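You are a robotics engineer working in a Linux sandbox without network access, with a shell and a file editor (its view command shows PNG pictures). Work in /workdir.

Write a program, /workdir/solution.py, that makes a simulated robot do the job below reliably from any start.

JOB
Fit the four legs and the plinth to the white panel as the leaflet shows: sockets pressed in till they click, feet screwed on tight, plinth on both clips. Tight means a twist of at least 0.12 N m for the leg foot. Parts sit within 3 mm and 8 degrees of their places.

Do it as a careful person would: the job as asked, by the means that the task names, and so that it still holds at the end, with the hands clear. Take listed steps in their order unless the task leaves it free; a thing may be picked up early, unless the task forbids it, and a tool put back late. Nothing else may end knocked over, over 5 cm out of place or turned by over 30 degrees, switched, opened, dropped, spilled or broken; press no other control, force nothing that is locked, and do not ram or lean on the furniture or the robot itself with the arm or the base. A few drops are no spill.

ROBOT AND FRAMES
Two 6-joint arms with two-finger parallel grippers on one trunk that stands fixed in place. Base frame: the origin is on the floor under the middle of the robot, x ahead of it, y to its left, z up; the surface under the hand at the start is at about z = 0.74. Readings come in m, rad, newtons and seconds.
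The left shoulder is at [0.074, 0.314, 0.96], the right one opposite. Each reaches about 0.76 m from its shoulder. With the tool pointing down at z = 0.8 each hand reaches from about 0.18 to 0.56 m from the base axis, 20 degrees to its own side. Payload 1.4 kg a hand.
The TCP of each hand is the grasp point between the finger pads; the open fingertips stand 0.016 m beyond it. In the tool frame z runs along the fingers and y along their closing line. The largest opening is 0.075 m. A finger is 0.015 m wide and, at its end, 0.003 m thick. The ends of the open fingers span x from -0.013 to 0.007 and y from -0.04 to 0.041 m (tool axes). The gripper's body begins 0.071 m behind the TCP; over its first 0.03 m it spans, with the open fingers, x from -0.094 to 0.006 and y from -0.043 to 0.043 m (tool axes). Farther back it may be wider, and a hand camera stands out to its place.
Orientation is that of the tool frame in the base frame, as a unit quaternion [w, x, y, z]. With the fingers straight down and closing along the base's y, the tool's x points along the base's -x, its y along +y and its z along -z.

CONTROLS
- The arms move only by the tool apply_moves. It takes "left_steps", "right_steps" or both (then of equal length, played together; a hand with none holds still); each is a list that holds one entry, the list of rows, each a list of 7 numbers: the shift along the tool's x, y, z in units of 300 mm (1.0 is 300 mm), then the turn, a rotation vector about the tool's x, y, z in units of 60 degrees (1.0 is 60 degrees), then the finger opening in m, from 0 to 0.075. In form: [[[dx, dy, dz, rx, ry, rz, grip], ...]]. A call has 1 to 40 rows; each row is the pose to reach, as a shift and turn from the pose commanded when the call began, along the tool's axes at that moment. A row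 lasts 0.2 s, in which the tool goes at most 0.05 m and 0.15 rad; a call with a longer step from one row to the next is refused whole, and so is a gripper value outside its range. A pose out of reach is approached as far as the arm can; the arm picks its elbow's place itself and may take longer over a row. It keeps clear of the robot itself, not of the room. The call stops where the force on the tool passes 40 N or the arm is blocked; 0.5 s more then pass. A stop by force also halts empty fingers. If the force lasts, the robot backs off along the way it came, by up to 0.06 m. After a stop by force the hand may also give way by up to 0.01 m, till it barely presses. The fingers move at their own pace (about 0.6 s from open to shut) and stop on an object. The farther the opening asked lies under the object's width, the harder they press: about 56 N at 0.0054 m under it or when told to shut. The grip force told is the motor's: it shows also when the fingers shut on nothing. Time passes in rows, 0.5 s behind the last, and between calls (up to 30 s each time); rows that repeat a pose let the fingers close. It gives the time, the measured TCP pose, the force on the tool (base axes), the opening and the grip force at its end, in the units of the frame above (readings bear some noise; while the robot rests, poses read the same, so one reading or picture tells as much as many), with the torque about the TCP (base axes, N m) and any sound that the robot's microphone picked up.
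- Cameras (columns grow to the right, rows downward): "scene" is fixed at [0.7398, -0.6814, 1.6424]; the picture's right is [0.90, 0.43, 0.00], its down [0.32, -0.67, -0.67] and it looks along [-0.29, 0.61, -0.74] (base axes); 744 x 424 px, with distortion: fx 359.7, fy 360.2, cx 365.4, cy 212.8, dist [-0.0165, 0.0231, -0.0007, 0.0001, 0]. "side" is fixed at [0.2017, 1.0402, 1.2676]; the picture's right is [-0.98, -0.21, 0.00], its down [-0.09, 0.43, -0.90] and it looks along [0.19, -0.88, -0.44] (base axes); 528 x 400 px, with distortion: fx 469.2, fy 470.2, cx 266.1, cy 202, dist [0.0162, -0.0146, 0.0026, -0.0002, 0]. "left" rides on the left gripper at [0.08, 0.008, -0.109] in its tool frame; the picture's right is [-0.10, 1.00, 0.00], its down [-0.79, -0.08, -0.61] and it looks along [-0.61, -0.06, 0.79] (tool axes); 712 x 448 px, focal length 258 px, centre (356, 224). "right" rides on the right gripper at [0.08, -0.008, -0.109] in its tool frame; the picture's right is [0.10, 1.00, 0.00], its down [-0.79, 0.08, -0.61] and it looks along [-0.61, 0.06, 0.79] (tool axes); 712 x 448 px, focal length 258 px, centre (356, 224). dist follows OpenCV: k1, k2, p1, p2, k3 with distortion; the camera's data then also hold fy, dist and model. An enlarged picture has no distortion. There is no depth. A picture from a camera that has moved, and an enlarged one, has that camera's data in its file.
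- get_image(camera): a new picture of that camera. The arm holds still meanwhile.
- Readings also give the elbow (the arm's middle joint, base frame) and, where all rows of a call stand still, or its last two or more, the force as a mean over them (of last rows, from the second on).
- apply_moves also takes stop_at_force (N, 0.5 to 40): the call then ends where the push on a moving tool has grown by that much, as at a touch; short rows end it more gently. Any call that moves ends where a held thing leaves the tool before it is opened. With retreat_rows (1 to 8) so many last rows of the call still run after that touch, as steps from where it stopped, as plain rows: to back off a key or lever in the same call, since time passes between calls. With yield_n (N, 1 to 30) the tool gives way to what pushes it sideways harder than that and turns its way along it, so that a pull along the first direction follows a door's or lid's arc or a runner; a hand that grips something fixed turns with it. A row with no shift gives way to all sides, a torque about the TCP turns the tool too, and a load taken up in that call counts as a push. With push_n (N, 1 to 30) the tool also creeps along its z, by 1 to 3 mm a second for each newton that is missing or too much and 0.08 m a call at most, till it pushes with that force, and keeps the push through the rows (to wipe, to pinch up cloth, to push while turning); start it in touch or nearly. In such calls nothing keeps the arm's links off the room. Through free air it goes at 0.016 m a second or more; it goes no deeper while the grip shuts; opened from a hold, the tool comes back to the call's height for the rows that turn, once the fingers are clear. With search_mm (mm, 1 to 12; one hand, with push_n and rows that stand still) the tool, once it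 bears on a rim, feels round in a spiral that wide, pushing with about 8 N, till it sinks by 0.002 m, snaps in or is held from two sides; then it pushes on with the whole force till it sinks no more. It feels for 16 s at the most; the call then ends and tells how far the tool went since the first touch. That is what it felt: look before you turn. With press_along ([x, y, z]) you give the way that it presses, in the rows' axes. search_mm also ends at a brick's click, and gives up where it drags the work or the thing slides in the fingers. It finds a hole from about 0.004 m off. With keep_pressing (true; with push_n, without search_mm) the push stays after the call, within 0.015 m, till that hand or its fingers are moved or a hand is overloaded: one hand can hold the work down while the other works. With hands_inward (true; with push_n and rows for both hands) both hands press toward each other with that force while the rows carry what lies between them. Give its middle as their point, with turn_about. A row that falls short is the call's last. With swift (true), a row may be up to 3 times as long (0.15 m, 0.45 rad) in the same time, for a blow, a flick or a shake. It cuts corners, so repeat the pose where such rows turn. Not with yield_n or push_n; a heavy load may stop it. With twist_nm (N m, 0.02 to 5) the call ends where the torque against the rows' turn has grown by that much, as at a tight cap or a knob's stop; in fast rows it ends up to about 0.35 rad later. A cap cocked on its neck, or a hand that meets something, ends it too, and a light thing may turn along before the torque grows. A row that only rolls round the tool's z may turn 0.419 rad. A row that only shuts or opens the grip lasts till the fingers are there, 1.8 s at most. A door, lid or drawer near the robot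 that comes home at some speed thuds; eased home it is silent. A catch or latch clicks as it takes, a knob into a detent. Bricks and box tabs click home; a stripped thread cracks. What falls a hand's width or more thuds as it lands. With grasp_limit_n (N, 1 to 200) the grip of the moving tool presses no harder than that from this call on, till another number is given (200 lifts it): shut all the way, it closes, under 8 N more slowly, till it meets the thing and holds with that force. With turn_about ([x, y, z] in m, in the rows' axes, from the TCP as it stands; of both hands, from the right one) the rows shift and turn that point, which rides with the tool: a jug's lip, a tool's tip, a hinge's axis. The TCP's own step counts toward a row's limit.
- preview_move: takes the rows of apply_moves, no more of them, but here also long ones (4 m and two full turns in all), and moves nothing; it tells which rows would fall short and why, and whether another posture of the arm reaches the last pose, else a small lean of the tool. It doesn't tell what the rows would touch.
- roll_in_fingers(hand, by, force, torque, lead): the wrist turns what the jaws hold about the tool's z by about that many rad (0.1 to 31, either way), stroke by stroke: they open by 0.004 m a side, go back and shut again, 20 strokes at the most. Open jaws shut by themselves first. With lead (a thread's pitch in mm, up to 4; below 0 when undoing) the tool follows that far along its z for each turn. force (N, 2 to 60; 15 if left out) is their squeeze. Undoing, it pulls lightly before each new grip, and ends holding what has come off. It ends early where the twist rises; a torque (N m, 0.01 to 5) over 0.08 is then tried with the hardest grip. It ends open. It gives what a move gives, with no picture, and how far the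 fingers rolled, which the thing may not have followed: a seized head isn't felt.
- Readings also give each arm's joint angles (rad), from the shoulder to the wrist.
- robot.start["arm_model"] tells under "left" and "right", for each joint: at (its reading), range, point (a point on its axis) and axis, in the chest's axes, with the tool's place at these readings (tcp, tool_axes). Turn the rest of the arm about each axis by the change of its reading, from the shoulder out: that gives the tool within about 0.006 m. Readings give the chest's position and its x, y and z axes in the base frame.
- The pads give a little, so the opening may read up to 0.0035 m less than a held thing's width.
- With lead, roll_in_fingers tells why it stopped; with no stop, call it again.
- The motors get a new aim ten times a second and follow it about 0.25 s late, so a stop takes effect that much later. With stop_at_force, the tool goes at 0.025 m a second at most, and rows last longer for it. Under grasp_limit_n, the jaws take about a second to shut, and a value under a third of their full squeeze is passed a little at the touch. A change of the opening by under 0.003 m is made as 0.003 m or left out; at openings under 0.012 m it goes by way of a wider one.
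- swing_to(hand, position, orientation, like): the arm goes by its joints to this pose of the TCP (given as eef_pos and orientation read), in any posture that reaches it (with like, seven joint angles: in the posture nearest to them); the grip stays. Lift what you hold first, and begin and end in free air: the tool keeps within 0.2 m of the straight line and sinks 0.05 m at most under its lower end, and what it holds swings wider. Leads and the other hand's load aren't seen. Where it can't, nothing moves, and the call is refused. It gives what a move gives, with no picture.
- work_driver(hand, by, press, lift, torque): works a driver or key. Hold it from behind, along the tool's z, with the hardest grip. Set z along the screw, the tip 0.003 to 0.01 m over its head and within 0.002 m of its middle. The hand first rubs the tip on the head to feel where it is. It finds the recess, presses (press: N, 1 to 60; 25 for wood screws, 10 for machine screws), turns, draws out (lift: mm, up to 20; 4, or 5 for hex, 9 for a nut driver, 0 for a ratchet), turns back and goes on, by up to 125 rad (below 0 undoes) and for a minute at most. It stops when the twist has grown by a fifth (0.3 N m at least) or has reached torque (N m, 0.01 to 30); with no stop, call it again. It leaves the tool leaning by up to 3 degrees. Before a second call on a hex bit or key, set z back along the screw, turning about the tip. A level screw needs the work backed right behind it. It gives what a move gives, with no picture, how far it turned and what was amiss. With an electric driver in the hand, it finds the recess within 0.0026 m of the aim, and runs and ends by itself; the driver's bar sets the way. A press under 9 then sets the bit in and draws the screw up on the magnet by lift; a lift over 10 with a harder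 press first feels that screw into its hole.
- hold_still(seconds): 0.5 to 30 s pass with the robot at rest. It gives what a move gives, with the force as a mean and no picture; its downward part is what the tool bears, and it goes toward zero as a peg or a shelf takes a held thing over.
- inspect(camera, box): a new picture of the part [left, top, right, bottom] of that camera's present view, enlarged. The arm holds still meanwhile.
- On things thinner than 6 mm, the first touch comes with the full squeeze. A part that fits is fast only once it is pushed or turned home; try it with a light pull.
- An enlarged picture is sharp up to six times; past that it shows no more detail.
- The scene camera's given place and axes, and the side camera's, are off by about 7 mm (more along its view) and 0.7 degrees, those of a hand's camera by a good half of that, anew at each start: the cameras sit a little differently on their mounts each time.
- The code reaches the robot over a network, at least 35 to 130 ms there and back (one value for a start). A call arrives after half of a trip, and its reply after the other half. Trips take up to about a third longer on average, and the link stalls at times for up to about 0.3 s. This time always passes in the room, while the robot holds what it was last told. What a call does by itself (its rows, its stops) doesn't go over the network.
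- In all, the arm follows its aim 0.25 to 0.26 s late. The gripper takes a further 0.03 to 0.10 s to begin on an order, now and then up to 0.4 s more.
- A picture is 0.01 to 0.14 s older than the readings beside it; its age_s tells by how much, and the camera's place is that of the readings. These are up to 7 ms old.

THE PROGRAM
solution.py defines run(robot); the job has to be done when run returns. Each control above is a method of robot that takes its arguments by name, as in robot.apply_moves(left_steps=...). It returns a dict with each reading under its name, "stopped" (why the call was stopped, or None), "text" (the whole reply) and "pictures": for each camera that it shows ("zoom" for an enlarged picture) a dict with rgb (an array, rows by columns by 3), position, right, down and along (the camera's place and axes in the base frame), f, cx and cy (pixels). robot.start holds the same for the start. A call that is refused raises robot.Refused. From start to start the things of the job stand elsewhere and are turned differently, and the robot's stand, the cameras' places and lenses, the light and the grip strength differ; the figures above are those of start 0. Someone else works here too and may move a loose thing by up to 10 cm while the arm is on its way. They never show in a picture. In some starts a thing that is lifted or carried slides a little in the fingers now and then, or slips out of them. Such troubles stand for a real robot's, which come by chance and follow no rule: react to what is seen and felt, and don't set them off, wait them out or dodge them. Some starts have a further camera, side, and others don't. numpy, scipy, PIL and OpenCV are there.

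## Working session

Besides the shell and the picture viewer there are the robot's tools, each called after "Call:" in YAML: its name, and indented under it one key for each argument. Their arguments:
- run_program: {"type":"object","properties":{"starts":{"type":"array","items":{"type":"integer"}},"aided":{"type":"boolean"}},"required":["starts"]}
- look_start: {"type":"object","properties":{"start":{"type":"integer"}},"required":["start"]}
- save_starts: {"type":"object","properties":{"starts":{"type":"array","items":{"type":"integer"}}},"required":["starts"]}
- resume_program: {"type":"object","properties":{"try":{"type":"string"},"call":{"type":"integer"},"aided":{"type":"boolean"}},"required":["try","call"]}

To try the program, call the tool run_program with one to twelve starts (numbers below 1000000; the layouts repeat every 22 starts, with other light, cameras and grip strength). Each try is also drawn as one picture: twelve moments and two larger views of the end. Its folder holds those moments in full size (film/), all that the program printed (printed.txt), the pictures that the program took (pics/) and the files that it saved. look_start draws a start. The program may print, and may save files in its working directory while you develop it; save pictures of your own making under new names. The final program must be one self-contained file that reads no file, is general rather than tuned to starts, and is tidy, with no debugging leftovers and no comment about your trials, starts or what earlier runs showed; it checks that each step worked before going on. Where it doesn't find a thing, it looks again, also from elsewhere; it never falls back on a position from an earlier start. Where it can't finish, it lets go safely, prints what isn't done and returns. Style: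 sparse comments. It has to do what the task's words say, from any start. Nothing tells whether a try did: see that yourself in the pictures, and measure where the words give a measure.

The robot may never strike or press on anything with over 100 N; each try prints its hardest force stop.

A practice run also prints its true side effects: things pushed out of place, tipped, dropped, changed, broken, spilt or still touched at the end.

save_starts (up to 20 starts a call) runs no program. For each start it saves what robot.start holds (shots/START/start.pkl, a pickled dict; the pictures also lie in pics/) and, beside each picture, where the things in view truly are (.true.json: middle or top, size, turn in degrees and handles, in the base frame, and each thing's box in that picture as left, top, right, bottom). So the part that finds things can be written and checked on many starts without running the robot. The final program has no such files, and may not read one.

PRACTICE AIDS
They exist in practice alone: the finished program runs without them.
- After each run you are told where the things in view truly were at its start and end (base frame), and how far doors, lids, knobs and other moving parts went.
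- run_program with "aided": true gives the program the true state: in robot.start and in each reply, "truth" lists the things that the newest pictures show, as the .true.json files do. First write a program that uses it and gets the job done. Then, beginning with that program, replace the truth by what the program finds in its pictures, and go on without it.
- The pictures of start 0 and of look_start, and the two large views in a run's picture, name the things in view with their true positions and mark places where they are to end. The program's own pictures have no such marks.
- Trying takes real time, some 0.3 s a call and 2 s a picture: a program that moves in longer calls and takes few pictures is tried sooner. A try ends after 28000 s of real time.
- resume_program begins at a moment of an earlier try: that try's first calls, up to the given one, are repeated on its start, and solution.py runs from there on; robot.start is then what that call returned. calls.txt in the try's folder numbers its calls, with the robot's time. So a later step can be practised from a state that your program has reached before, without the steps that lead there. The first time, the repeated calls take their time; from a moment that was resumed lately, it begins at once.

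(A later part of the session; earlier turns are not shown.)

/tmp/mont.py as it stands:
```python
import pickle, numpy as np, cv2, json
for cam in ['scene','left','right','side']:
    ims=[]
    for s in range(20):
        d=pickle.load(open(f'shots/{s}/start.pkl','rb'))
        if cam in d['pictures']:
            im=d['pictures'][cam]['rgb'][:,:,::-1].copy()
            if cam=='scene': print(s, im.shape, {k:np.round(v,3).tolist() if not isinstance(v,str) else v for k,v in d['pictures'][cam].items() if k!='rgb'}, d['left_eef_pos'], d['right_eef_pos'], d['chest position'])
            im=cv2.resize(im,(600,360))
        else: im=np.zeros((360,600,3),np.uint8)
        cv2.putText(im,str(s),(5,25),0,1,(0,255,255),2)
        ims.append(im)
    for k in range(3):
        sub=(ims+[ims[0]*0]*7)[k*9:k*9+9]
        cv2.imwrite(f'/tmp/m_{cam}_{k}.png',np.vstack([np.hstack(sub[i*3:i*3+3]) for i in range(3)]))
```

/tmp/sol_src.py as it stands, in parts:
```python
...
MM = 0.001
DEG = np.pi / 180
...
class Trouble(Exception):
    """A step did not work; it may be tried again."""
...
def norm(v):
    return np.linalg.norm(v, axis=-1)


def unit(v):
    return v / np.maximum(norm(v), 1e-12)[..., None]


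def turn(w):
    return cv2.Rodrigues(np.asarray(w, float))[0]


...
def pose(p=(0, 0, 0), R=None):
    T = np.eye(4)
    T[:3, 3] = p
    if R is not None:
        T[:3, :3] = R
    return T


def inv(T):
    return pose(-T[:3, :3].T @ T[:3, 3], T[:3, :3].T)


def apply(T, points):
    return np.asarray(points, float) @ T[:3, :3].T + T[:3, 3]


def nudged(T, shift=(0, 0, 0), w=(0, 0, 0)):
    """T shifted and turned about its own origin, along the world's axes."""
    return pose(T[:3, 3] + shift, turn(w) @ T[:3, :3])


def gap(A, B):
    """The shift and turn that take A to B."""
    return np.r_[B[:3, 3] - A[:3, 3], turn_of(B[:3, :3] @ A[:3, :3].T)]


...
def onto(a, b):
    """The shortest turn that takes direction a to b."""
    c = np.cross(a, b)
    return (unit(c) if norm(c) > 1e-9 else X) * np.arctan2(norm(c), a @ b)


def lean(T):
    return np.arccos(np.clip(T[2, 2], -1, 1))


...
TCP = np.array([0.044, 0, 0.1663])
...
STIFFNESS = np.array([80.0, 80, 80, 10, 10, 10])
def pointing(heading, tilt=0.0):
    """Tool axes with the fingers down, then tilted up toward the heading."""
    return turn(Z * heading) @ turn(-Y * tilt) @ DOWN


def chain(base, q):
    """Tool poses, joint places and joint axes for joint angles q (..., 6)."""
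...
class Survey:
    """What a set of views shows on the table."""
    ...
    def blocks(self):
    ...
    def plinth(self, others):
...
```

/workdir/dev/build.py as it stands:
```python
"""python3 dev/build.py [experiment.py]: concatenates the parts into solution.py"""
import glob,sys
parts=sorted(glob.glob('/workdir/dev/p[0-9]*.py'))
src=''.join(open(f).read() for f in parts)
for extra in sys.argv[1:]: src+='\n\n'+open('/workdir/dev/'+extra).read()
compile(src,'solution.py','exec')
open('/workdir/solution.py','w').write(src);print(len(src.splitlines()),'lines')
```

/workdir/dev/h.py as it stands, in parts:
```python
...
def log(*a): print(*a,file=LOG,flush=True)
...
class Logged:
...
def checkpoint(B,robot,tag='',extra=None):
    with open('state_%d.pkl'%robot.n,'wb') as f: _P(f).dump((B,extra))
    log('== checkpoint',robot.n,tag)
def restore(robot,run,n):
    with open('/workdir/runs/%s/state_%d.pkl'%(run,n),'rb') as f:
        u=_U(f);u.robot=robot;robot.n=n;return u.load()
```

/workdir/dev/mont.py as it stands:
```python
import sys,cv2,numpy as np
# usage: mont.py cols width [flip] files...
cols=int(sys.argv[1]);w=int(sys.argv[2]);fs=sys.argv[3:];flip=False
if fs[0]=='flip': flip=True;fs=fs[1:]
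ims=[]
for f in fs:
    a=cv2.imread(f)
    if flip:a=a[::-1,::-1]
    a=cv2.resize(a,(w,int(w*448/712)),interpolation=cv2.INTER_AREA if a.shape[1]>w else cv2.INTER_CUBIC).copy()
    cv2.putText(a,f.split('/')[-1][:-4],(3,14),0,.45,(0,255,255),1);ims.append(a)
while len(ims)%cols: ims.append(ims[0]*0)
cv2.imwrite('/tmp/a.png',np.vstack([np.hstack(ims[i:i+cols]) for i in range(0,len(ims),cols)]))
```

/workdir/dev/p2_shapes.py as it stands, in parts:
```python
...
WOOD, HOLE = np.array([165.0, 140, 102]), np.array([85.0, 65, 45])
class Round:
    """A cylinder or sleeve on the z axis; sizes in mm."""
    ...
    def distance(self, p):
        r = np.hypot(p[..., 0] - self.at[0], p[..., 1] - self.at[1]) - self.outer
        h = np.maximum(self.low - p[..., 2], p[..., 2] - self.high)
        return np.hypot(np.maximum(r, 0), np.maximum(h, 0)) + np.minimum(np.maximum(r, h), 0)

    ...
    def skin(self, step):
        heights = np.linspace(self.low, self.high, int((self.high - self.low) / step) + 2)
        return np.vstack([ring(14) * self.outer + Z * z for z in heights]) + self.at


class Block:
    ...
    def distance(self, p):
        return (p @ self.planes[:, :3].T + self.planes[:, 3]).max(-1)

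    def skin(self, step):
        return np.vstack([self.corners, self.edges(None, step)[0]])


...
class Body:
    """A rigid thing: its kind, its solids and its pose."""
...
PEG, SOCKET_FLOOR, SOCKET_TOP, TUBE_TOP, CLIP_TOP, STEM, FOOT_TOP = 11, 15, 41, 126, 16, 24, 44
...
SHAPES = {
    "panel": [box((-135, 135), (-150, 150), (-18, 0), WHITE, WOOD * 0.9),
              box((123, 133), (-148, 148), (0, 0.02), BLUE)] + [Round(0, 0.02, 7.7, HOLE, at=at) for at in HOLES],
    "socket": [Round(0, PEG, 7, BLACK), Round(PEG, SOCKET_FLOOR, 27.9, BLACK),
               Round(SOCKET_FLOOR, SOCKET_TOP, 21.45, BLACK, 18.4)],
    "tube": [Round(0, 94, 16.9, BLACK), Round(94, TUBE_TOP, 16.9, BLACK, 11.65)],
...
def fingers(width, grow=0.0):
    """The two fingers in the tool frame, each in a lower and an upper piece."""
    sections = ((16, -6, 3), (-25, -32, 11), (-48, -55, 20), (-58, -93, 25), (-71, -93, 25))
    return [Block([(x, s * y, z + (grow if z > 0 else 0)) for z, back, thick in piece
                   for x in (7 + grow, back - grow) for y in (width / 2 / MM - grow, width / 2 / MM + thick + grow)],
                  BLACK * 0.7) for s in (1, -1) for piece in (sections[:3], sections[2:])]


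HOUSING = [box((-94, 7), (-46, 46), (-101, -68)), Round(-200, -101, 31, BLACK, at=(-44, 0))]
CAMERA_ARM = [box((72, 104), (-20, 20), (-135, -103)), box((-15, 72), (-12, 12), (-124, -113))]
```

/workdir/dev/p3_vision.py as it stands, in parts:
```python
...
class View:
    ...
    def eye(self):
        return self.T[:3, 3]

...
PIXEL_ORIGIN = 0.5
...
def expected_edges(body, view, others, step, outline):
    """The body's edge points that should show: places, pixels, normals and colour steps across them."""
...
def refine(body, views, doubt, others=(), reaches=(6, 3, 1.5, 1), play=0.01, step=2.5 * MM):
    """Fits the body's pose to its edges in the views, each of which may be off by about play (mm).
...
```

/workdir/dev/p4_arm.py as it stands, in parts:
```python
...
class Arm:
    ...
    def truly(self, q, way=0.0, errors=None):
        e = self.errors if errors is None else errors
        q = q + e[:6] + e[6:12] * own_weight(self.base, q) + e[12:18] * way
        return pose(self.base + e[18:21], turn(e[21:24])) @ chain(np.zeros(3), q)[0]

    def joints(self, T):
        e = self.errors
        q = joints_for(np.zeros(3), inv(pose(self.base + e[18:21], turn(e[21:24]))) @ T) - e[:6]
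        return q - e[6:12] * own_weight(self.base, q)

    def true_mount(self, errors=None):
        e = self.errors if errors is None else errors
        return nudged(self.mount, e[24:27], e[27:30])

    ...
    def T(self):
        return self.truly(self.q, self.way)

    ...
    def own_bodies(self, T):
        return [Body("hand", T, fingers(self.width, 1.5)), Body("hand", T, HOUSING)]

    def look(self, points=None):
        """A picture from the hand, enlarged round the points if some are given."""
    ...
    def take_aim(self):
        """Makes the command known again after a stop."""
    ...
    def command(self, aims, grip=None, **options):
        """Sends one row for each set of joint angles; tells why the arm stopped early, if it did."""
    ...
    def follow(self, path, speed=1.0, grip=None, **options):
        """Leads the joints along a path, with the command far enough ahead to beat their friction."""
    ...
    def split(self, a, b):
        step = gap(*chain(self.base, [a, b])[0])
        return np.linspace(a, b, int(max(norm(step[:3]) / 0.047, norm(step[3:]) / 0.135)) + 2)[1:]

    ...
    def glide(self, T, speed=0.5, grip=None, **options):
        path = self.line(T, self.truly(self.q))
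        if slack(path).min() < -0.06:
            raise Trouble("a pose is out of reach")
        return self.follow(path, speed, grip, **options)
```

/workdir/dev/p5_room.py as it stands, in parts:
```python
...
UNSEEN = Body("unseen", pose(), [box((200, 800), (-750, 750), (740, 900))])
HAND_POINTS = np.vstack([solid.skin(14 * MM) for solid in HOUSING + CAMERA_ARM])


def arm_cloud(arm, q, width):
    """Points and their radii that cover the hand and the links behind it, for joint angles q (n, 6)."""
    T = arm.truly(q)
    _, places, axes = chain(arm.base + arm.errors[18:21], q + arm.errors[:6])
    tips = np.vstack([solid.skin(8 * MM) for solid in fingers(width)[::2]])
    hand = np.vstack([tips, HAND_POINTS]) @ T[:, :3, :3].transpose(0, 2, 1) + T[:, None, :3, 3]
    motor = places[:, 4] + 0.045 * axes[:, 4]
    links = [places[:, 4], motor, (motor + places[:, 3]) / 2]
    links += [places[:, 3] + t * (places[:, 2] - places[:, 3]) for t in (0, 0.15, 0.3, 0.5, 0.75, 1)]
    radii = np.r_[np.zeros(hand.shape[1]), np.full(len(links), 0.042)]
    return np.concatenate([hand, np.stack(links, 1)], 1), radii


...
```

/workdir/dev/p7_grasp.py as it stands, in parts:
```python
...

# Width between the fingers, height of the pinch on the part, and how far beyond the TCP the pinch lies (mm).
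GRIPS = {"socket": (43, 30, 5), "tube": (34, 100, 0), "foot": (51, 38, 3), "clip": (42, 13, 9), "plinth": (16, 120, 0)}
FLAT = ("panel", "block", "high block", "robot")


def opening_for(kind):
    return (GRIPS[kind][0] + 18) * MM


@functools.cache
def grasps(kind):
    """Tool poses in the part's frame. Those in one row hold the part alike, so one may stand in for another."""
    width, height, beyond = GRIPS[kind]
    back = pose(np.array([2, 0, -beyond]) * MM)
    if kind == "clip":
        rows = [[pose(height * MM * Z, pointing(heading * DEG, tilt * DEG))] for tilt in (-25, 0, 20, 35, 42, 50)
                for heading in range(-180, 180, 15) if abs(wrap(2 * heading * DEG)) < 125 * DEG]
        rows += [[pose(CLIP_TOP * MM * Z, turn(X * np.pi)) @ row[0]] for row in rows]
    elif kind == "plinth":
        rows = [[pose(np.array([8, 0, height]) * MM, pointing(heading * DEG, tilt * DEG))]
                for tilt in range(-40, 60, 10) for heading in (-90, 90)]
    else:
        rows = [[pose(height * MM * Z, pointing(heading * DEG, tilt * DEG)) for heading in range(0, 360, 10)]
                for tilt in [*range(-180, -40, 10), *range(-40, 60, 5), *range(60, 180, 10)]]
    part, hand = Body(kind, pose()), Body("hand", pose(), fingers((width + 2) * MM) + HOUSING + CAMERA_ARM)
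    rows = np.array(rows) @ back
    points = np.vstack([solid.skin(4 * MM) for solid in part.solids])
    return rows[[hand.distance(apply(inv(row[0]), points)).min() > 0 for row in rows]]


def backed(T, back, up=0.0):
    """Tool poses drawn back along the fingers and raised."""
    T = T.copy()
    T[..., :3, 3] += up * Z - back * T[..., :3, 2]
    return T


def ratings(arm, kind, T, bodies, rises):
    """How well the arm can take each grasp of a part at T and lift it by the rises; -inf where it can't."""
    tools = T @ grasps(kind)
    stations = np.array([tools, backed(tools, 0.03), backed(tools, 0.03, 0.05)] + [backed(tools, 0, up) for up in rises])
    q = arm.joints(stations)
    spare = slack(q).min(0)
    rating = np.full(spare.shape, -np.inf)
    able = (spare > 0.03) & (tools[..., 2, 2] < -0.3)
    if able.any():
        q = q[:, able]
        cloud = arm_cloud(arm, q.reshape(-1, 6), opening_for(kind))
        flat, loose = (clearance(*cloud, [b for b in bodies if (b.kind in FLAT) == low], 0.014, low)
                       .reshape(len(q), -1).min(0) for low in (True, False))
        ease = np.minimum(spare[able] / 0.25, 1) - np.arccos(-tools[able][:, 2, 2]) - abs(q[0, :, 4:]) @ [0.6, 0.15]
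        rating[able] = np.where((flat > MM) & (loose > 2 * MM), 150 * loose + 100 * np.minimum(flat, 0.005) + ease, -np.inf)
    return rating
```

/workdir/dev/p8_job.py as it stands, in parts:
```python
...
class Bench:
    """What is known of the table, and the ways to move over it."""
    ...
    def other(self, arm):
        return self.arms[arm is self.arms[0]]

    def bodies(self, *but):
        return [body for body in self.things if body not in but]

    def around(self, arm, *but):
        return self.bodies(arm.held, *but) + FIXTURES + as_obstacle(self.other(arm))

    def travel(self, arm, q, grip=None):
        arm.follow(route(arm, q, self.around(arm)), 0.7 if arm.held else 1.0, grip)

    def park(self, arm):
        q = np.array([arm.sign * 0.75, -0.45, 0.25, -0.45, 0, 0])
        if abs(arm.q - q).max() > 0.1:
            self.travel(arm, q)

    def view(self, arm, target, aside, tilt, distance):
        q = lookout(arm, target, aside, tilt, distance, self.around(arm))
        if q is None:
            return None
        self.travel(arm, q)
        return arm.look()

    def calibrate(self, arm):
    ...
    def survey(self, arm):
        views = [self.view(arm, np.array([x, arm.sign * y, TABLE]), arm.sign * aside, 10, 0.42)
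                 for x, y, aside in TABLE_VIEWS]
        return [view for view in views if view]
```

```bash
cd /workdir/dev; python3 - <<'E'
s=open('p5_room.py').read()
s=s.replace('''HAND_POINTS = np.vstack([solid.skin(14 * MM) for solid in HOUSING + CAMERA_ARM])
''','''HAND_POINTS = np.vstack([solid.skin(16 * MM) for solid in HOUSING + CAMERA_ARM])
FINGER_POINTS = np.vstack([solid.skin(9 * MM) for solid in fingers(0.002)[::2]])
''')
s=s.replace('''    tips = np.vstack([solid.skin(8 * MM) for solid in fingers(width)[::2]])
    hand = np.vstack([tips, HAND_POINTS]) @ T[:, :3, :3].transpose(0, 2, 1) + T[:, None, :3, 3]
''','''    hand = np.vstack([FINGER_POINTS, HAND_POINTS]) @ T[:, :3, :3].transpose(0, 2, 1) + T[:, None, :3, 3]
    hand[:, :len(FINGER_POINTS)] += np.sign(FINGER_POINTS[:, 1:2]) * (T[:, :3, 1] * np.c_[width / 2 - MM])[:, None]
''')
open('p5_room.py','w').write(s)
s=open('p7_grasp.py').read()
i=s.index('# Width between');j=s.index('def backed')
s=s[:i]+'''# Width between the fingers, height of the pinch on the part, and how far beyond the TCP the pinch lies (mm).
GRIPS = {"socket": (43, 30, 5), "tube": (34, 100, 0), "foot": (51, 38, 3), "clip": (42, 13, 9), "plinth": (16, 120, 0)}
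FLAT = ("panel", "block", "high block", "robot")
AJAR = 0.018


@functools.cache
def grasps(kind):
    """Tool poses in the part's frame, and widths. The poses in one row hold the part alike."""
    width, height, beyond = GRIPS[kind]

    def row(tilt, headings, x=0.0, width=width):
        return np.array([pose(np.array([x, 0, height]) * MM, pointing(heading * DEG, tilt * DEG))
                         @ pose(np.array([2, 0, -beyond]) * MM) for heading in headings]), width * MM

    if kind == "clip":
        rows = [row(tilt, [heading], *((6.75, 55.5) if abs(heading) == 90 else ()))
                for tilt in (-25, 0, 20, 35, 42, 50) for heading in range(-180, 180, 15)]
        rows += [(pose(CLIP_TOP * MM * Z, turn(X * np.pi)) @ tools, width) for tools, width in rows]
    elif kind == "plinth":
        rows = [row(tilt, [heading], 8) for tilt in range(-40, 60, 10) for heading in (-90, 90)]
    else:
        rows = [row(tilt, range(0, 360, 10)) for tilt in [*range(-180, 180, 10), 15, 25, 35, 45, 55]]
    points = np.vstack([solid.skin(4 * MM) for solid in SHAPES[kind]])
    rows = [(tools, width) for tools, width in rows
            if Body("hand", tools[0], fingers(width + 2 * MM) + HOUSING + CAMERA_ARM).distance(points).min() > 0]
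    return tuple(np.array(v) for v in zip(*rows))


'''+s[j:]
s=s.replace("    tools = T @ grasps(kind)\n","    tools, widths = grasps(kind)\n    tools = T @ tools\n")
s=s.replace("opening_for(kind))","np.tile(widths[able.nonzero()[0]] + AJAR, len(q)))")
open('p7_grasp.py','w').write(s)
s=open('p3_vision.py').read()
s+='''
def hinged(body, frame, spreads):
    """Information on the body's pose from spreads (mm, degrees) along and about a frame's axes."""
    lever = block_diag(frame[:3, :3].T, frame[:3, :3].T)
    lever[:3, 3:] = frame[:3, :3].T @ np.cross(frame[:3, 3] - body.T[:3, 3], np.eye(3))
    return lever.T @ np.diag((np.array(spreads) * np.repeat([MM, DEG], 3)) ** -2.0) @ lever
'''
open('p3_vision.py','w').write(s)
s=open('p4_arm.py').read()
s+='''
    def work_fingers(self, grip):
        if self.aim is None:
            self.take_aim()
        self.command([self.aim] * 2, grip)
'''
open('p4_arm.py','w').write(s)
s=open('p8_job.py').read()
s+='''
    def near(self, body, *but):
        return [other for other in self.bodies(body, *but) if other.kind != "rest"
                and norm(other.middle - body.middle) < other.radius + 0.2]

    def close_up(self, arm, *bodies):
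        points = np.vstack([apply(body.T, body.points) for body in bodies])
        return arm.look(np.vstack([points + 0.012 * way for way in (X, -X, Y, -Y)]))

    def pick(self, arm, part, tool, width):
        """Takes hold of the part with the tool at this pose in the part's frame."""
        self.travel(arm, arm.joints(backed(part.T @ tool, 0.03, 0.05)), width + AJAR)
        seen = Body(part.kind, part.T)
        found, count, _ = refine(seen, [self.close_up(arm, part)], hinged(seen, pose(seen.middle), [4, 4, 2, 3, 3, 5]),
                                 self.near(part), (7, 5, 3, 1.5, 1))
        log("relook", part.kind, found, count, gap(part.T, seen.T) * 1e3)
        if found < 0.4:
            raise Trouble("not there")
        part.T = seen.T
        arm.glide(backed(part.T @ tool, 0.03), 0.5)
        arm.glide(part.T @ tool, 0.25)
        log("grasp miss", gap(part.T @ tool, arm.T) * 1e3)
        arm.work_fingers(0.0)
        log("width", arm.width, width)
        if not -0.005 < arm.width - width < 0.003:
            raise Trouble("missed")
        arm.held, arm.hold = part, inv(tool)

    def check_hold(self, arm, view):
        part = arm.held
        part.T = arm.T @ arm.hold
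        found, count, _ = refine(part, [view], hinged(part, arm.T, [4, 1.5, 4, 2, 5, 2]), self.near(part),
                                 (6, 4, 2, 1, 0.6, 0.5), step=1.5 * MM)
        log("hold", found, count, gap(arm.hold, inv(arm.T) @ part.T) * 1e3)
        arm.hold = inv(arm.T) @ part.T
        return found
'''
open('p8_job.py','w').write(s)
E
cat >> h.py <<'E'
def packed(v): return dict(rgb=v.rgb,f=v.f,cx=v.centre[0]+PIXEL_ORIGIN,cy=v.centre[1]+PIXEL_ORIGIN,T=v.T,hidden=[(b.T) for b in v.hidden],width=v.width)
_n=[0]
def show(view,bodies,others=(),tag=''):
    im=np.clip(255*(view.rgb[:,:,::-1]/255.)**(1/1.4),0,255).astype('uint8').copy()
    for b in bodies:
        for u in expected_edges(b,view,[o for o in list(bodies)+list(others) if o is not b],2*MM,False)[1]: cv2.circle(im,tuple(np.round(u*16).astype(int)),10,(0,255,0),-1,cv2.LINE_AA,4)
    _n[0]+=1;cv2.imwrite('v%03d_%s.jpg'%(_n[0],tag),im)
def run(robot):
  try: run2(Logged(robot))
  except Exception: print(traceback.format_exc()[-700:]);print(open('log.txt').read()[-500:])
def begin(robot):
    B=Bench(robot);V=[]
    B.park(B.arms[1])
    for arm in B.arms:
        views=B.calibrate(arm)+B.survey(arm)
        for v in views: v.T=arm.truly(v.q,v.way)@arm.true_mount();v.hidden=arm.own_bodies(arm.truly(v.q,v.way))
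        V+=views;B.park(arm)
    S=Survey(V);bl=S.blocks();pl=S.plinth([B.panel]);parts=S.parts([B.panel]+bl,[pl])
    B.things=[B.panel,pl,Body('rest',pl.T)]+bl+parts
    log([(p.kind,round(float(p.found),2)) for p in parts])
    checkpoint(B,robot,'surveyed');return B
E
cat > e4.py <<'E'
def direct(B,arm,kind,goal,rises,skip=()):
    end=ratings(arm,kind,goal,B.around(arm,*skip),rises);best=(-np.inf,)
    for p in [b for b in B.things if b.kind==kind and not getattr(b,'fixed',False)]:
        st=ratings(arm,kind,p.T,B.around(arm,p),(.035,));r=np.minimum(st.max(1),end.max(1));k=r.argmax()
        if r[k]>best[0]: best=(r[k],p,k,st[k].argmax(),end[k].argmax())
    return best
def run2(robot):
    B=begin(robot);arm=B.arms[0]
    goal=B.panel.T@pose(np.array([-95,100,-PEG])*MM)
    r,p,k,i,j=direct(B,arm,'socket',goal,(.05,.09));G,W=grasps('socket')
    log('plan',r,p.middle,np.degrees(lean(p.T)),np.degrees(np.arccos(-G[k,0,2,2])))
    B.pick(arm,p,G[k,i],W[k]);arm.glide(nudged(arm.T,Z*.04),.3)
    v=B.close_up(arm,Body('socket',arm.T@arm.hold));B.check_hold(arm,v);show(v,[p],B.near(p),'lift')
    B.travel(arm,arm.joints(nudged(goal@G[k,j],Z*.095)))
    p.T=arm.T@arm.hold;hole=Body('hole',goal@pose(Z*PEG*MM),[Round(0,.02,7.7,HOLE)])
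    v=B.close_up(arm,p,hole);B.check_hold(arm,v);pn=Body('panel',B.panel.T)
    log(refine(pn,[v],hinged(pn,hole.T,[3,3,.4,.01,.01,.01]),[p],(5,3,1,.5),step=MM)[:2],gap(B.panel.T,pn.T)*1e3);show(v,[p,pn],[],'hover')
    checkpoint(B,robot,'hover',dict(pn=pn.T))
E
python3 build.py h.py e4.py
```

```text
1310 lines
```

Call:
run_program:
  starts: [3,8]

```text
start 3: the program ran to its end; ended at 132 s after 83 calls; force stops 0; side effects: lg socket0 is still touched; picture: runs/020_start3/film.png
truly, at the start (base frame, m): leg tube middle [0.367, 0.498, 0.803], turned 76.0 degrees; leg tube middle [0.538, 0.553, 0.803], turned -91.0 degrees; leg tube middle [0.558, 0.332, 0.803], turned 159.0 degrees; leg tube middle [0.435, 0.505, 0.803], turned -42.0 degrees; plinth clip middle [0.622, 0.422, 0.748], turned 1.0 degrees; plinth clip middle [0.537, 0.405, 0.748], turned -128.0 degrees; plinth board middle [0.495, -0.309, 0.82], turned 175.0 degrees; leg socket middle [0.293, 0.571, 0.76], turned 16.0 degrees; leg socket middle [0.299, 0.324, 0.761], turned 38.0 degrees; leg socket middle [0.444, 0.414, 0.767], turned -90.0 degrees; leg socket middle [0.3, 0.408, 0.761], turned 172.0 degrees; leg foot middle [0.338, -0.126, 0.762], turned -115.0 degrees; leg foot middle [0.547, -0.414, 0.762], turned -106.0 degrees; leg foot middle [0.337, -0.213, 0.762], turned -71.0 degrees; leg foot middle [0.636, -0.115, 0.762], turned -154.0 degrees; end unit floor middle [0.46, 0.1, 0.749], turned -90.0 degrees
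truly, at the end (base frame, m): leg tube middle [0.367, 0.498, 0.803], turned 76.0 degrees; leg tube middle [0.538, 0.553, 0.803], turned -91.0 degrees; leg tube middle [0.558, 0.332, 0.803], turned 159.0 degrees; leg tube middle [0.435, 0.505, 0.803], turned -42.0 degrees; plinth clip middle [0.622, 0.422, 0.748], turned 1.0 degrees; plinth clip middle [0.537, 0.405, 0.748], turned -128.0 degrees; plinth board middle [0.495, -0.309, 0.82], turned 175.0 degrees; leg socket middle [0.367, 0.2, 0.862], turned -55.0 degrees; leg socket middle [0.299, 0.324, 0.761], turned 38.0 degrees; leg socket middle [0.444, 0.414, 0.767], turned -90.0 degrees; leg socket middle [0.3, 0.408, 0.761], turned 172.0 degrees; leg foot middle [0.338, -0.126, 0.762], turned -115.0 degrees; leg foot middle [0.547, -0.414, 0.762], turned -106.0 degrees; leg foot middle [0.337, -0.213, 0.762], turned -71.0 degrees; leg foot middle [0.636, -0.115, 0.762], turned -154.0 degrees; end unit floor middle [0.46, 0.1, 0.749], turned -90.0 degrees

start 8: the program ran to its end; ended at 112 s after 82 calls; force stops 0; side effects: lg socket2 is still touched; picture: runs/020_start8/film.png
truly, at the start (base frame, m): leg tube middle [0.435, 0.36, 0.803], turned -158.0 degrees; leg tube middle [0.411, 0.453, 0.803], turned -90.0 degrees; leg tube middle [0.629, 0.066, 0.803], turned 5.0 degrees; leg tube middle [0.628, 0.243, 0.803], turned 64.0 degrees; plinth clip middle [0.629, 0.412, 0.748], turned -169.0 degrees; plinth clip middle [0.545, 0.188, 0.748], turned 114.0 degrees; plinth board middle [0.502, -0.448, 0.82], turned -179.0 degrees; leg socket middle [0.335, 0.315, 0.761], turned -131.0 degrees; leg socket middle [0.301, 0.207, 0.761], turned 61.0 degrees; leg socket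 middle [0.531, 0.469, 0.76], turned -64.0 degrees; leg socket middle [0.556, 0.273, 0.76], turned 4.0 degrees; leg foot middle [0.421, -0.275, 0.768], turned -89.0 degrees; leg foot middle [0.333, -0.263, 0.762], turned 135.0 degrees; leg foot middle [0.57, -0.312, 0.758], turned 88.0 degrees; leg foot middle [0.666, -0.222, 0.762], turned -4.0 degrees; end unit floor middle [0.46, -0.05, 0.749], turned -90.0 degrees
truly, at the end (base frame, m): leg tube middle [0.435, 0.36, 0.803], turned -158.0 degrees; leg tube middle [0.411, 0.453, 0.803], turned -90.0 degrees; leg tube middle [0.629, 0.066, 0.803], turned 5.0 degrees; leg tube middle [0.628, 0.243, 0.803], turned 64.0 degrees; plinth clip middle [0.629, 0.412, 0.748], turned -169.0 degrees; plinth clip middle [0.545, 0.188, 0.748], turned 114.0 degrees; plinth board middle [0.502, -0.448, 0.82], turned -179.0 degrees; leg socket middle [0.335, 0.315, 0.761], turned -131.0 degrees; leg socket middle [0.301, 0.207, 0.761], turned 61.0 degrees; leg socket middle [0.363, 0.05, 0.861], turned -84.0 degrees; leg socket middle [0.556, 0.273, 0.76], turned 4.0 degrees; leg foot middle [0.421, -0.275, 0.768], turned -89.0 degrees; leg foot middle [0.333, -0.263, 0.762], turned 135.0 degrees; leg foot middle [0.57, -0.312, 0.758], turned 88.0 degrees; leg foot middle [0.666, -0.222, 0.762], turned -4.0 degrees; end unit floor middle [0.46, -0.05, 0.749], turned -90.0 degrees
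```

```bash
cd /workdir/runs; for s in 3 8; do cut -c1-220 020_start$s/log.txt | tail -12; done; tail -3 020_start3/calls.txt | cut -c1-200; python3 ../dev/mont.py 4 480 020_start3/v0*.jpg 020_start8/v0*.jpg
```

```text
  #1 t1 swing_to {'hand': 'right'} 
  #3 t5 swing_to {'hand': 'left'} 
[('tube', 0.86), ('tube', 0.84), ('tube', 0.78), ('tube', 0.78), ('socket', 0.81), ('socket', 0.85), ('socket', 0.81), ('foot', 0.79), ('socket', 0.76), ('foot', 0.74), ('foot', 0.63), ('foot', 0.6), ('clip', 0.99), ('cl
== checkpoint 74 surveyed
plan 3.5866176497728275 [0.2929 0.574  0.7598] 0.543643869880464 0.0
relook socket 0.719626168224299 154 [-1.5354 -0.3517  2.2957  9.6418 -1.781  -0.2662]
grasp miss [ 0.2479 -0.6148  0.1686 -1.8022  1.1109 -4.2644]
width 0.0418 0.043000000000000003
hold 0.6996047430830039 177 [-1.1448  0.4021 -0.8903  2.6127 -4.8668 -0.4717]
hold 0.7391304347826086 187 [-0.0661  0.0145  0.0329 -0.4118 -1.6347 -0.0034]
(np.float64(1.0), 84) [-1.9006  0.6611 -0.1645 -0.0007  0.0009 -0.0062]
== checkpoint 83 hover
  #1 t1 swing_to {'hand': 'right'} 
  #3 t5 swing_to {'hand': 'left'} 
[('tube', 0.79), ('tube', 0.78), ('tube', 0.78), ('tube', 0.75), ('socket', 0.77), ('socket', 0.76), ('socket', 0.74), ('foot', 0.71), ('foot', 0.83), ('socket', 0.76), ('foot', 0.74), ('foot', 0.74), ('clip', 0.97), ('c
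== checkpoint 73 surveyed
plan 3.2825319289473223 [0.5203 0.471  0.7591] 1.0135269647967817 10.000000000000012
relook socket 0.7375565610859729 163 [ -0.5322  -0.5777   1.7859   4.7072 -12.9529  -0.0983]
grasp miss [-1.2719  0.7317 -0.7532  1.2319  0.273  -0.2002]
width 0.0407 0.043000000000000003
hold 0.7119879905640145 166 [-2.7247 -0.2902 -0.6633 -6.5534  5.2668  1.994 ]
hold 0.6887966804979253 166 [ -0.0532   0.0031  -0.7457   0.5756 -10.462   -0.139 ]
(np.float64(0.48623853211009177), 106) [-1.4374  1.2971 -0.5414  0.004   0.0069 -0.004 ]
== checkpoint 82 hover
81 126.5 s inspect
82 132.2 s apply_moves
83 132.3 s inspect
```

View /tmp/a.png

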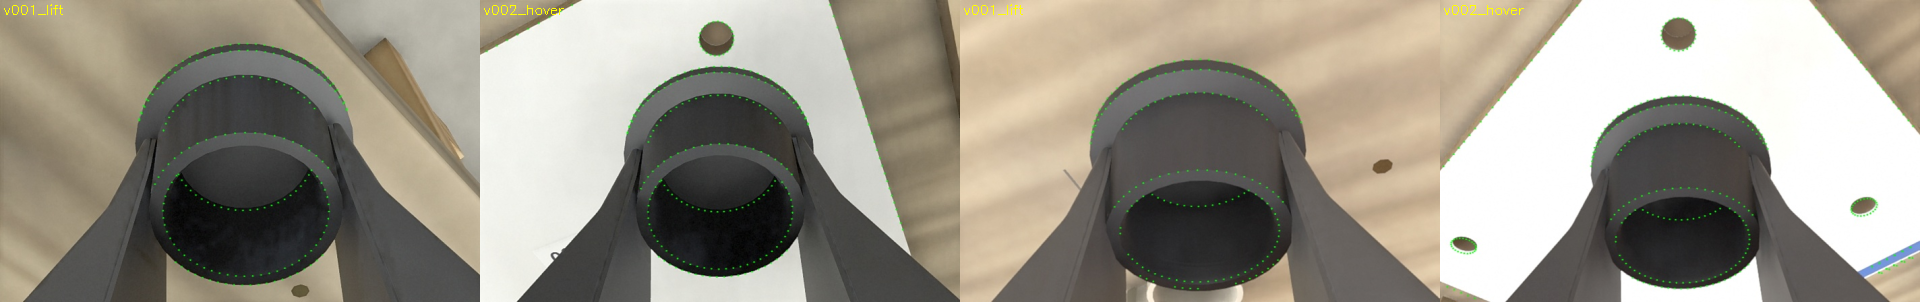

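```bash
cd /workdir/dev; cat >> p4_arm.py <<'E'

    def rates(self, point):
        """How a point that rides with the tool shifts, and how the tool turns, with each joint."""
        T, places, axes = chain(self.base, self.q)
        return np.vstack([np.cross(axes, apply(T, point) - places).T, axes.T])

    def landing(self, point, level):
        """Where the point will meet the level when the shoulder alone lowers it."""
        at, arc = apply(self.T, point), self.rates(point)[:3, 1]
        return at + arc * (level - at[2]) / arc[2]

    def trim(self, point, target):
        """Aims the point at the target below it with the wrist, whose steps are the finest."""
        for _ in range(5):
            miss = (target - self.landing(point, target[2]))[:2]
            log("trim", miss * 1e3, (apply(self.T, point) - target)[2] * 1e3)
            if norm(miss) < 0.35 * MM:
                break
            J = self.rates(point)[:3]
            J = (J - np.outer(J[:, 1], J[2]) / J[2, 1])[:2]
            step = np.zeros(6)
            step[3:5] = np.linalg.solve(J[:, 3:5], miss)
            q0 = self.q
            self.follow([self.q + step])
            log("   asked", step * 1e3, "got", (self.q - q0) * 1e3)

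    def press(self, T, point, force, rows=3):
        """Commands the pose T with so much more that the point bears down with the force."""
        q = self.joints(T)
        aim = q + self.rates(point)[:3].T @ (-Z * force) / STIFFNESS
        aim = aim + np.where(abs(aim - self.q) > 0.002, np.where(aim > self.q, self.lag[1], self.lag[-1]), 0)
        rows = np.linspace(self.aim, aim, rows + 1)
        return self.command([row for a, b in zip(rows, rows[1:]) for row in self.split(a, b)])
E
cat > e5.py <<'E'
def run2(robot):
    B,x=restore(robot,'020_start3',83);arm=B.arms[0];p=arm.held
    mouth=x['pn']@pose(np.array([-95,100,0])*MM);tip=arm.hold[:3,3];target=mouth[:3,3]
    R=turn(onto((arm.T@arm.hold)[:3,2],Z))@(arm.T@arm.hold)[:3,:3]
    at=lambda d:pose(target+d,R)@inv(arm.hold)
    def st(tag): log(tag,(apply(arm.T,tip)-target)*1e3,'lean',np.degrees(lean(arm.T@arm.hold)).round(1),'F',arm.force)
    arm.glide(at(Z*.02),.4);st('20');
    arc=arm.rates(tip)[:3,1];arm.glide(at(arc/arc[2]*.005),.2);st('5')
    arm.trim(tip,target)
    for k in range(3):
        dq=np.zeros(6);dq[1]=-(.004+.002*(k==0))/arm.rates(tip)[2,1];arm.follow([arm.q+dq],.2);st('poke')
    for F in (4,8,12,16,20,25,30,35):
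        arm.press(at(Z*(apply(arm.T,tip)[2]-target[2]-.001)),tip,F);st('F%d'%F)
        if 'click' in arm.reply['text']: break
    log(arm.reply['text'])
    arm.press(arm.T,tip,0);st('rel');arm.work_fingers(.061);st('open')
    arm.glide(backed(arm.T,.03,.05),.4);p.T=pose(target-Z*.011,R);v=B.close_up(arm,p);log(refine(p,[v],[2,2,2,2,2,2],[B.panel],(4,2,1,.5))[:2],(p.T[:3,3]-target)*1e3);show(v,[p],[B.panel])
    print(open('log.txt').read())
E
python3 build.py h.py e5.py
```

```text
1343 lines
```

Call:
resume_program:
  try: "020_start3"
  call: 83

```text
start 3: the program ran to its end; ended at 158 s after 22 calls; force stops 0; side effects: none; picture: runs/021_start3/film.png
truly, at the start (base frame, m): leg tube middle [0.367, 0.498, 0.803], turned 76.0 degrees; leg tube middle [0.538, 0.553, 0.803], turned -91.0 degrees; leg tube middle [0.558, 0.332, 0.803], turned 159.0 degrees; leg tube middle [0.435, 0.505, 0.803], turned -42.0 degrees; plinth clip middle [0.622, 0.422, 0.748], turned 1.0 degrees; plinth clip middle [0.537, 0.405, 0.748], turned -128.0 degrees; plinth board middle [0.495, -0.309, 0.82], turned 175.0 degrees; leg socket middle [0.293, 0.571, 0.76], turned 16.0 degrees; leg socket middle [0.299, 0.324, 0.761], turned 38.0 degrees; leg socket middle [0.444, 0.414, 0.767], turned -90.0 degrees; leg socket middle [0.3, 0.408, 0.761], turned 172.0 degrees; leg foot middle [0.338, -0.126, 0.762], turned -115.0 degrees; leg foot middle [0.547, -0.414, 0.762], turned -106.0 degrees; leg foot middle [0.337, -0.213, 0.762], turned -71.0 degrees; leg foot middle [0.636, -0.115, 0.762], turned -154.0 degrees; end unit floor middle [0.46, 0.1, 0.749], turned -90.0 degrees
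truly, at the end (base frame, m): leg tube middle [0.367, 0.498, 0.803], turned 76.0 degrees; leg tube middle [0.538, 0.553, 0.803], turned -91.0 degrees; leg tube middle [0.558, 0.332, 0.803], turned 159.0 degrees; leg tube middle [0.435, 0.505, 0.803], turned -42.0 degrees; plinth clip middle [0.622, 0.422, 0.748], turned 1.0 degrees; plinth clip middle [0.537, 0.405, 0.748], turned -128.0 degrees; plinth board middle [0.495, -0.309, 0.82], turned 175.0 degrees; leg socket middle [0.366, 0.204, 0.776], turned -56.0 degrees; leg socket middle [0.299, 0.324, 0.761], turned 38.0 degrees; leg socket middle [0.444, 0.414, 0.767], turned -90.0 degrees; leg socket middle [0.3, 0.408, 0.761], turned 172.0 degrees; leg foot middle [0.338, -0.126, 0.762], turned -115.0 degrees; leg foot middle [0.547, -0.414, 0.762], turned -106.0 degrees; leg foot middle [0.337, -0.213, 0.762], turned -71.0 degrees; leg foot middle [0.636, -0.115, 0.762], turned -154.0 degrees; end unit floor middle [0.46, 0.1, 0.749], turned -90.0 degrees
F [-2.7  2.5  1.6]
5 [1.7381 0.7044 4.8085] lean 0.4 F [-3.6  0.7  0.6]
trim [ 1.2694 -1.6876] 4.808504429597682
   asked [ 0.      0.      0.     -5.7108 -6.0348  0.    ] got [ -3.1335  -0.8265   0.6222  -5.8223 -13.305    1.1192]
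trim [0.8909 2.2292] 4.687228423144951
   asked [ 0.      0.      0.     -0.3899 11.9561  0.    ] got [ 1.5706  1.2486 -1.6679 -3.4806 14.7168  2.4844]
trim [-1.6073 -0.3734] 4.446107008065803
   asked [ 0.      0.      0.      4.6588 -4.2733  0.    ] got [  1.5743   0.1586   0.323    6.0111 -11.041   -1.6936]
trim [0.5785 0.5429] 4.576623526860613
   asked [ 0.      0.      0.     -1.2348  3.4715  0.    ] got [ 1.7286  1.107  -1.293   0.7801  3.9676  0.2676]
trim [ 0.0072 -0.6703] 4.488875133870418
   asked [ 0.      0.      0.     -0.7206 -3.1695  0.    ] got [-0.5181 -0.9519  0.5502 -0.223  -3.9669  2.8033]
poke [-0.073  -0.8862  0.7223] lean 1.4 F [-5.   1.8  3. ]
poke [ 0.3887 -0.8015  0.5327] lean 1.3 F [-2.2 -0.3  5.4]
poke [-0.0054 -1.5031  0.5278] lean 1.3 F [-2.8  0.6  3.7]
F4 [ 0.6039 -1.0994  0.5523] lean 0.4 F [ 4.3 -0.7  2.1]
F8 [ 0.5403 -0.7847 -0.4499] lean 0.4 F [ 1.5 -0.4 11. ]
F12 [ 0.4561 -0.8149 -0.7472] lean 0.3 F [ 1.8 -0.5 15.4]
F16 [ 0.3413 -0.683  -0.8471] lean 0.4 F [-0.3 -0.4 18.9]
F20 [ 0.1583 -0.9176 -1.1453] lean 0.3 F [-0.3 -0.2 21.8]
F25 [ 0.1413 -0.3854 -1.6402] lean 0.4 F [-1.2  0.5 27.6]
F30 [-3.2319  0.5658 -5.1072] lean 0.7 F [ 1.1  0.  31.8]
F35 [-3.49    0.8851 -7.0044] lean 0.9 F [ 0.2 -0.5 36.6]
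clock: 152.9
left_eef_pos: [0.3575, 0.2003, 0.784]
left_orientation: [-0.014, 0.174, 0.985, -0.007]
left_contact_force: [0.2, -0.5, 36.6]
left_torque: [-0.26, -0.09, 0.04]
left_gripper_width: 0.0418
left_finger_force: 50.2
left_joint angles: [0.319, 0.586, 0.0, 1.895, 0.686, 1.553, -0.03]
left_elbow: [0.2179, 0.2479, 1.1801]
right_eef_pos: [0.2368, -0.4649, 1.085]
right_orientation: [0.296, 0.347, 0.882, -0.118]
right_contact_force: [-0.2, -0.6, 1.6]
right_torque: [0.06, 0.0, 0.06]
right_gripper_width: 0.0751
right_finger_force: 0.0
right_joint angles: [-0.749, -0.459, 0.0, 1.834, 1.117, 1.574, 0.0]
right_elbow: [-0.011, -0.2341, 1.1969]
left joints allow a turn about the tool's z of: [2.094, -2.094]
chest position: [-0.0004, -0.0002, 0.96]
chest axes: [[1.0, 0.0, 0.0005], [0.0, 1.0, 0.0002], [-0.0005, -0.0002, 1.0]]
rel [ 0.6125 -0.3476 -0.3226] lean 0.5 F [-1.5 -0.8  3.2]
open [ 0.5798 -0.9627  0.0808] lean 0.5 F [-1.2  0.6 -0.3]
(np.float64(0.38317757009345793), 82) [ 2.7085  3.4486 -9.4225]
```

```bash
cd /workdir/runs; ls 021_start3 021_start3/pics; head -5 021_start3/log.txt | cut -c1-200; ls 021_start3/film | head -20
```

```text
021_start3:
calls.txt
film
film.png
log.txt
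pics
printed.txt
solution.py
v001_.jpg

021_start3/pics:
102_zoom.json
102_zoom.png
127_zoom.json
127_zoom.png
20 [-3.1749  0.9305 20.315 ] lean 0.3 F [-2.7  2.5  1.6]
5 [1.7381 0.7044 4.8085] lean 0.4 F [-3.6  0.7  0.6]
trim [ 1.2694 -1.6876] 4.808504429597682
   asked [ 0.      0.      0.     -5.7108 -6.0348  0.    ] got [ -3.1335  -0.8265   0.6222  -5.8223 -13.305    1.1192]
trim [0.8909 2.2292] 4.687228423144951
00_0s.png
01_12s.png
02_25s.png
03_38s.png
04_49s.png
05_62s.png
06_76s.png
07_87s.png
08_99s.png
09_132s.png
10_148s.png
11_158s.png
```

View /workdir/runs/021_start3/v001_.jpg

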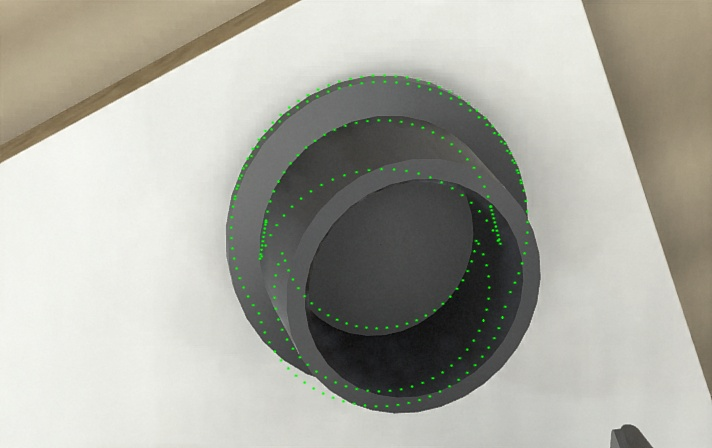

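```bash
cd /workdir/dev; cat > e5.py <<'E'
def run2(robot):
    B,x=restore(robot,'020_start3',83);arm=B.arms[0];p=arm.held
    mouth=x['pn']@pose(np.array([-95,100,0])*MM);tip=arm.hold[:3,3];target=mouth[:3,3]
    R=turn(onto((arm.T@arm.hold)[:3,2],Z))@(arm.T@arm.hold)[:3,:3]
    at=lambda d,w=np.zeros(3):pose(target+d,turn(w)@R)@inv(arm.hold)
    def st(tag): log(tag,((apply(arm.T,tip)-target)*1e3).round(1),'lean',np.degrees(lean(arm.T@arm.hold)).round(1),'F',arm.force)
    for off in ((0,0),(2,0),(0,-2)):
        o=np.r_[off,0]*MM
        arm.glide(at(o+Z*.015),.4);arm.glide(at(o+Z*.001),.15);st('search from')
        s=arm.command([arm.aim]*2,push_n=7,search_mm=4);st('searched');arm.aim=None
        arm.glide(nudged(arm.T,Z*.02),.3)
    for off in ((0,0),(1.5,0),(0,-1.5),(-1.5,0),(0,1.5)):
        o=np.r_[off,0]*MM;u=unit((target-arm.base)*[1,1,0]);w=np.cross(Z,u)*8*DEG
        arm.glide(at(o-u*.002+Z*.015,w),.4);arm.glide(at(o-u*.002+Z*.001,w),.15);st('tilt from')
        arm.press(at(o-u*.002-Z*.002,w),tip,4);st('  touch')
        for F in (1.5,3):
            q=arm.joints(at(o-Z*.003,w));aim=q+arm.rates(tip)[:3].T@(-Z*6+u*F)/STIFFNESS
            arm.command(np.linspace(arm.aim,aim,5)[1:]);st('  drag')
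        here=apply(arm.T,tip)-target
        arm.press(at(here-Z*.002),tip,6,5);st('  upright')
        arm.press(arm.T,tip,0);arm.glide(nudged(arm.T,Z*.02),.3)
    print(open('log.txt').read())
E
python3 build.py h.py e5.py
```

```text
1347 lines
```

Call:
resume_program:
  try: "020_start3"
  call: 83

```text
start 3: the program ran to its end; ended at 256 s after 55 calls; force stops 0; side effects: lg socket0 is still touched; picture: runs/022_start3/film.png
truly, at the start (base frame, m): leg tube middle [0.367, 0.498, 0.803], turned 76.0 degrees; leg tube middle [0.538, 0.553, 0.803], turned -91.0 degrees; leg tube middle [0.558, 0.332, 0.803], turned 159.0 degrees; leg tube middle [0.435, 0.505, 0.803], turned -42.0 degrees; plinth clip middle [0.622, 0.422, 0.748], turned 1.0 degrees; plinth clip middle [0.537, 0.405, 0.748], turned -128.0 degrees; plinth board middle [0.495, -0.309, 0.82], turned 175.0 degrees; leg socket middle [0.293, 0.571, 0.76], turned 16.0 degrees; leg socket middle [0.299, 0.324, 0.761], turned 38.0 degrees; leg socket middle [0.444, 0.414, 0.767], turned -90.0 degrees; leg socket middle [0.3, 0.408, 0.761], turned 172.0 degrees; leg foot middle [0.338, -0.126, 0.762], turned -115.0 degrees; leg foot middle [0.547, -0.414, 0.762], turned -106.0 degrees; leg foot middle [0.337, -0.213, 0.762], turned -71.0 degrees; leg foot middle [0.636, -0.115, 0.762], turned -154.0 degrees; end unit floor middle [0.46, 0.1, 0.749], turned -90.0 degrees
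truly, at the end (base frame, m): leg tube middle [0.367, 0.498, 0.803], turned 76.0 degrees; leg tube middle [0.538, 0.553, 0.803], turned -91.0 degrees; leg tube middle [0.558, 0.332, 0.803], turned 159.0 degrees; leg tube middle [0.435, 0.505, 0.803], turned -42.0 degrees; plinth clip middle [0.622, 0.422, 0.748], turned 1.0 degrees; plinth clip middle [0.537, 0.405, 0.748], turned -128.0 degrees; plinth board middle [0.495, -0.309, 0.82], turned 175.0 degrees; leg socket middle [0.369, 0.201, 0.777], turned -56.0 degrees; leg socket middle [0.299, 0.324, 0.761], turned 38.0 degrees; leg socket middle [0.444, 0.414, 0.767], turned -90.0 degrees; leg socket middle [0.3, 0.408, 0.761], turned 172.0 degrees; leg foot middle [0.338, -0.126, 0.762], turned -115.0 degrees; leg foot middle [0.547, -0.414, 0.762], turned -106.0 degrees; leg foot middle [0.337, -0.213, 0.762], turned -71.0 degrees; leg foot middle [0.636, -0.115, 0.762], turned -154.0 degrees; end unit floor middle [0.463, 0.1, 0.754], turned -91.0 degrees
search from [-2.7  0.6  0.8] lean 0.7 F [-0.5  0.6  2.7]
  #86 t153 apply_moves {'push_n': 7, 'search_mm': 4} the left tool went since the first touch: [0.0001, 0.0005, 0.0]
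searched [-2.   0.5  0.3] lean 0.9 F [ 2.  -1.5  9.8]
  #87 t154 swing_to {'hand': 'left'} 
search from [ 0.4 -0.5  0.3] lean 0.2 F [ 3.4 -1.5  1.1]
  #91 t175 apply_moves {'push_n': 7, 'search_mm': 4} the left tool went since the first touch: [0.0001, 0.0005, -0.0046]
searched [ 1.2  0.9 -7.5] lean 0.8 F [-1.8 -0.6 11.3]
  #92 t176 swing_to {'hand': 'left'} 
search from [-0.5 -1.2 -0.6] lean 0.3 F [ 4.8 -1.2 -7.8]
  #96 t198 apply_moves {'push_n': 7, 'search_mm': 4} the left tool went since the first touch: [0.0003, 0.0005, -0.002]
searched [ 0.2 -1.1 -9.6] lean 1.2 F [-1.5  1.1 10.2]
  #97 t199 swing_to {'hand': 'left'} 
tilt from [ 0.6  1.8 -3.7] lean 8.0 F [-1.   1.4 -3.3]
  touch [ 1.2  2.9 -7.8] lean 7.5 F [ 4.1 -1.2  2.3]
  drag [ 2.5  1.9 -8.1] lean 7.3 F [-7.5  3.   3.5]
  drag [ 2.7  1.2 -8.1] lean 7.4 F [-7.9  2.8  4.3]
  upright [ 2.6  2.8 -9.3] lean 0.4 F [ 5.1 -2.2  6.4]
tilt from [ 0.7  1.3 -3.6] lean 8.2 F [-3.7  2.2 -3.6]
  touch [ 2.4  1.2 -7.8] lean 7.7 F [ 7.  -1.4  3.6]
  drag [ 3.7  2.1 -8.4] lean 7.5 F [-10.    3.1   4. ]
  drag [ 4.1  1.1 -8.4] lean 7.4 F [-6.6  1.1  2.5]
  upright [ 4.   2.1 -9.2] lean 0.2 F [ 5.3 -1.5  5. ]
tilt from [-0.5 -0.6 -6.6] lean 7.8 F [ 0.   0.4 -3.5]
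  touch [ 0.1  0.2 -7.8] lean 7.7 F [-0.1  0.5  2.4]
  drag [ 2.  -0.7 -8.1] lean 7.3 F [ 1.3 -0.6 -0.1]
  drag [ 2.3 -0.8 -8.2] lean 7.4 F [-3.3  0.7  2.9]
  upright [ 2.1 -0.1 -9.2] lean 0.3 F [ 4.2 -0.8  5.8]
tilt from [-0.2 -0.8 -5.3] lean 7.1 F [-0.3  0.7 -4.1]
  touch [ 0.5  0.4 -8.2] lean 7.1 F [-1.2  0.3  2.1]
  drag [ 2.1  0.2 -8.2] lean 6.9 F [-0.4 -0.2  2.1]
  drag [ 2.4 -0.6 -8.4] lean 6.9 F [-5.6  1.8  3.6]
  upright [ 2.  -0.3 -9.1] lean 0.3 F [ 5.7 -2.4  4.2]
tilt from [ 1.4  1.  -4.7] lean 7.1 F [-0.1  0.3 -3. ]
  touch [ 2.   2.1 -7.7] lean 7.0 F [-2.2  0.7  1. ]
  drag [ 3.4  1.4 -8.4] lean 6.9 F [-5.6  2.   3.8]
  drag [ 4.   1.5 -8.5] lean 6.9 F [-2.9  0.5  3.4]
  #136 t253 apply_moves  heard: snap
  upright [ 4.1  2.4 -9.3] lean 0.5 F [ 5.9 -4.2  4.9]
```

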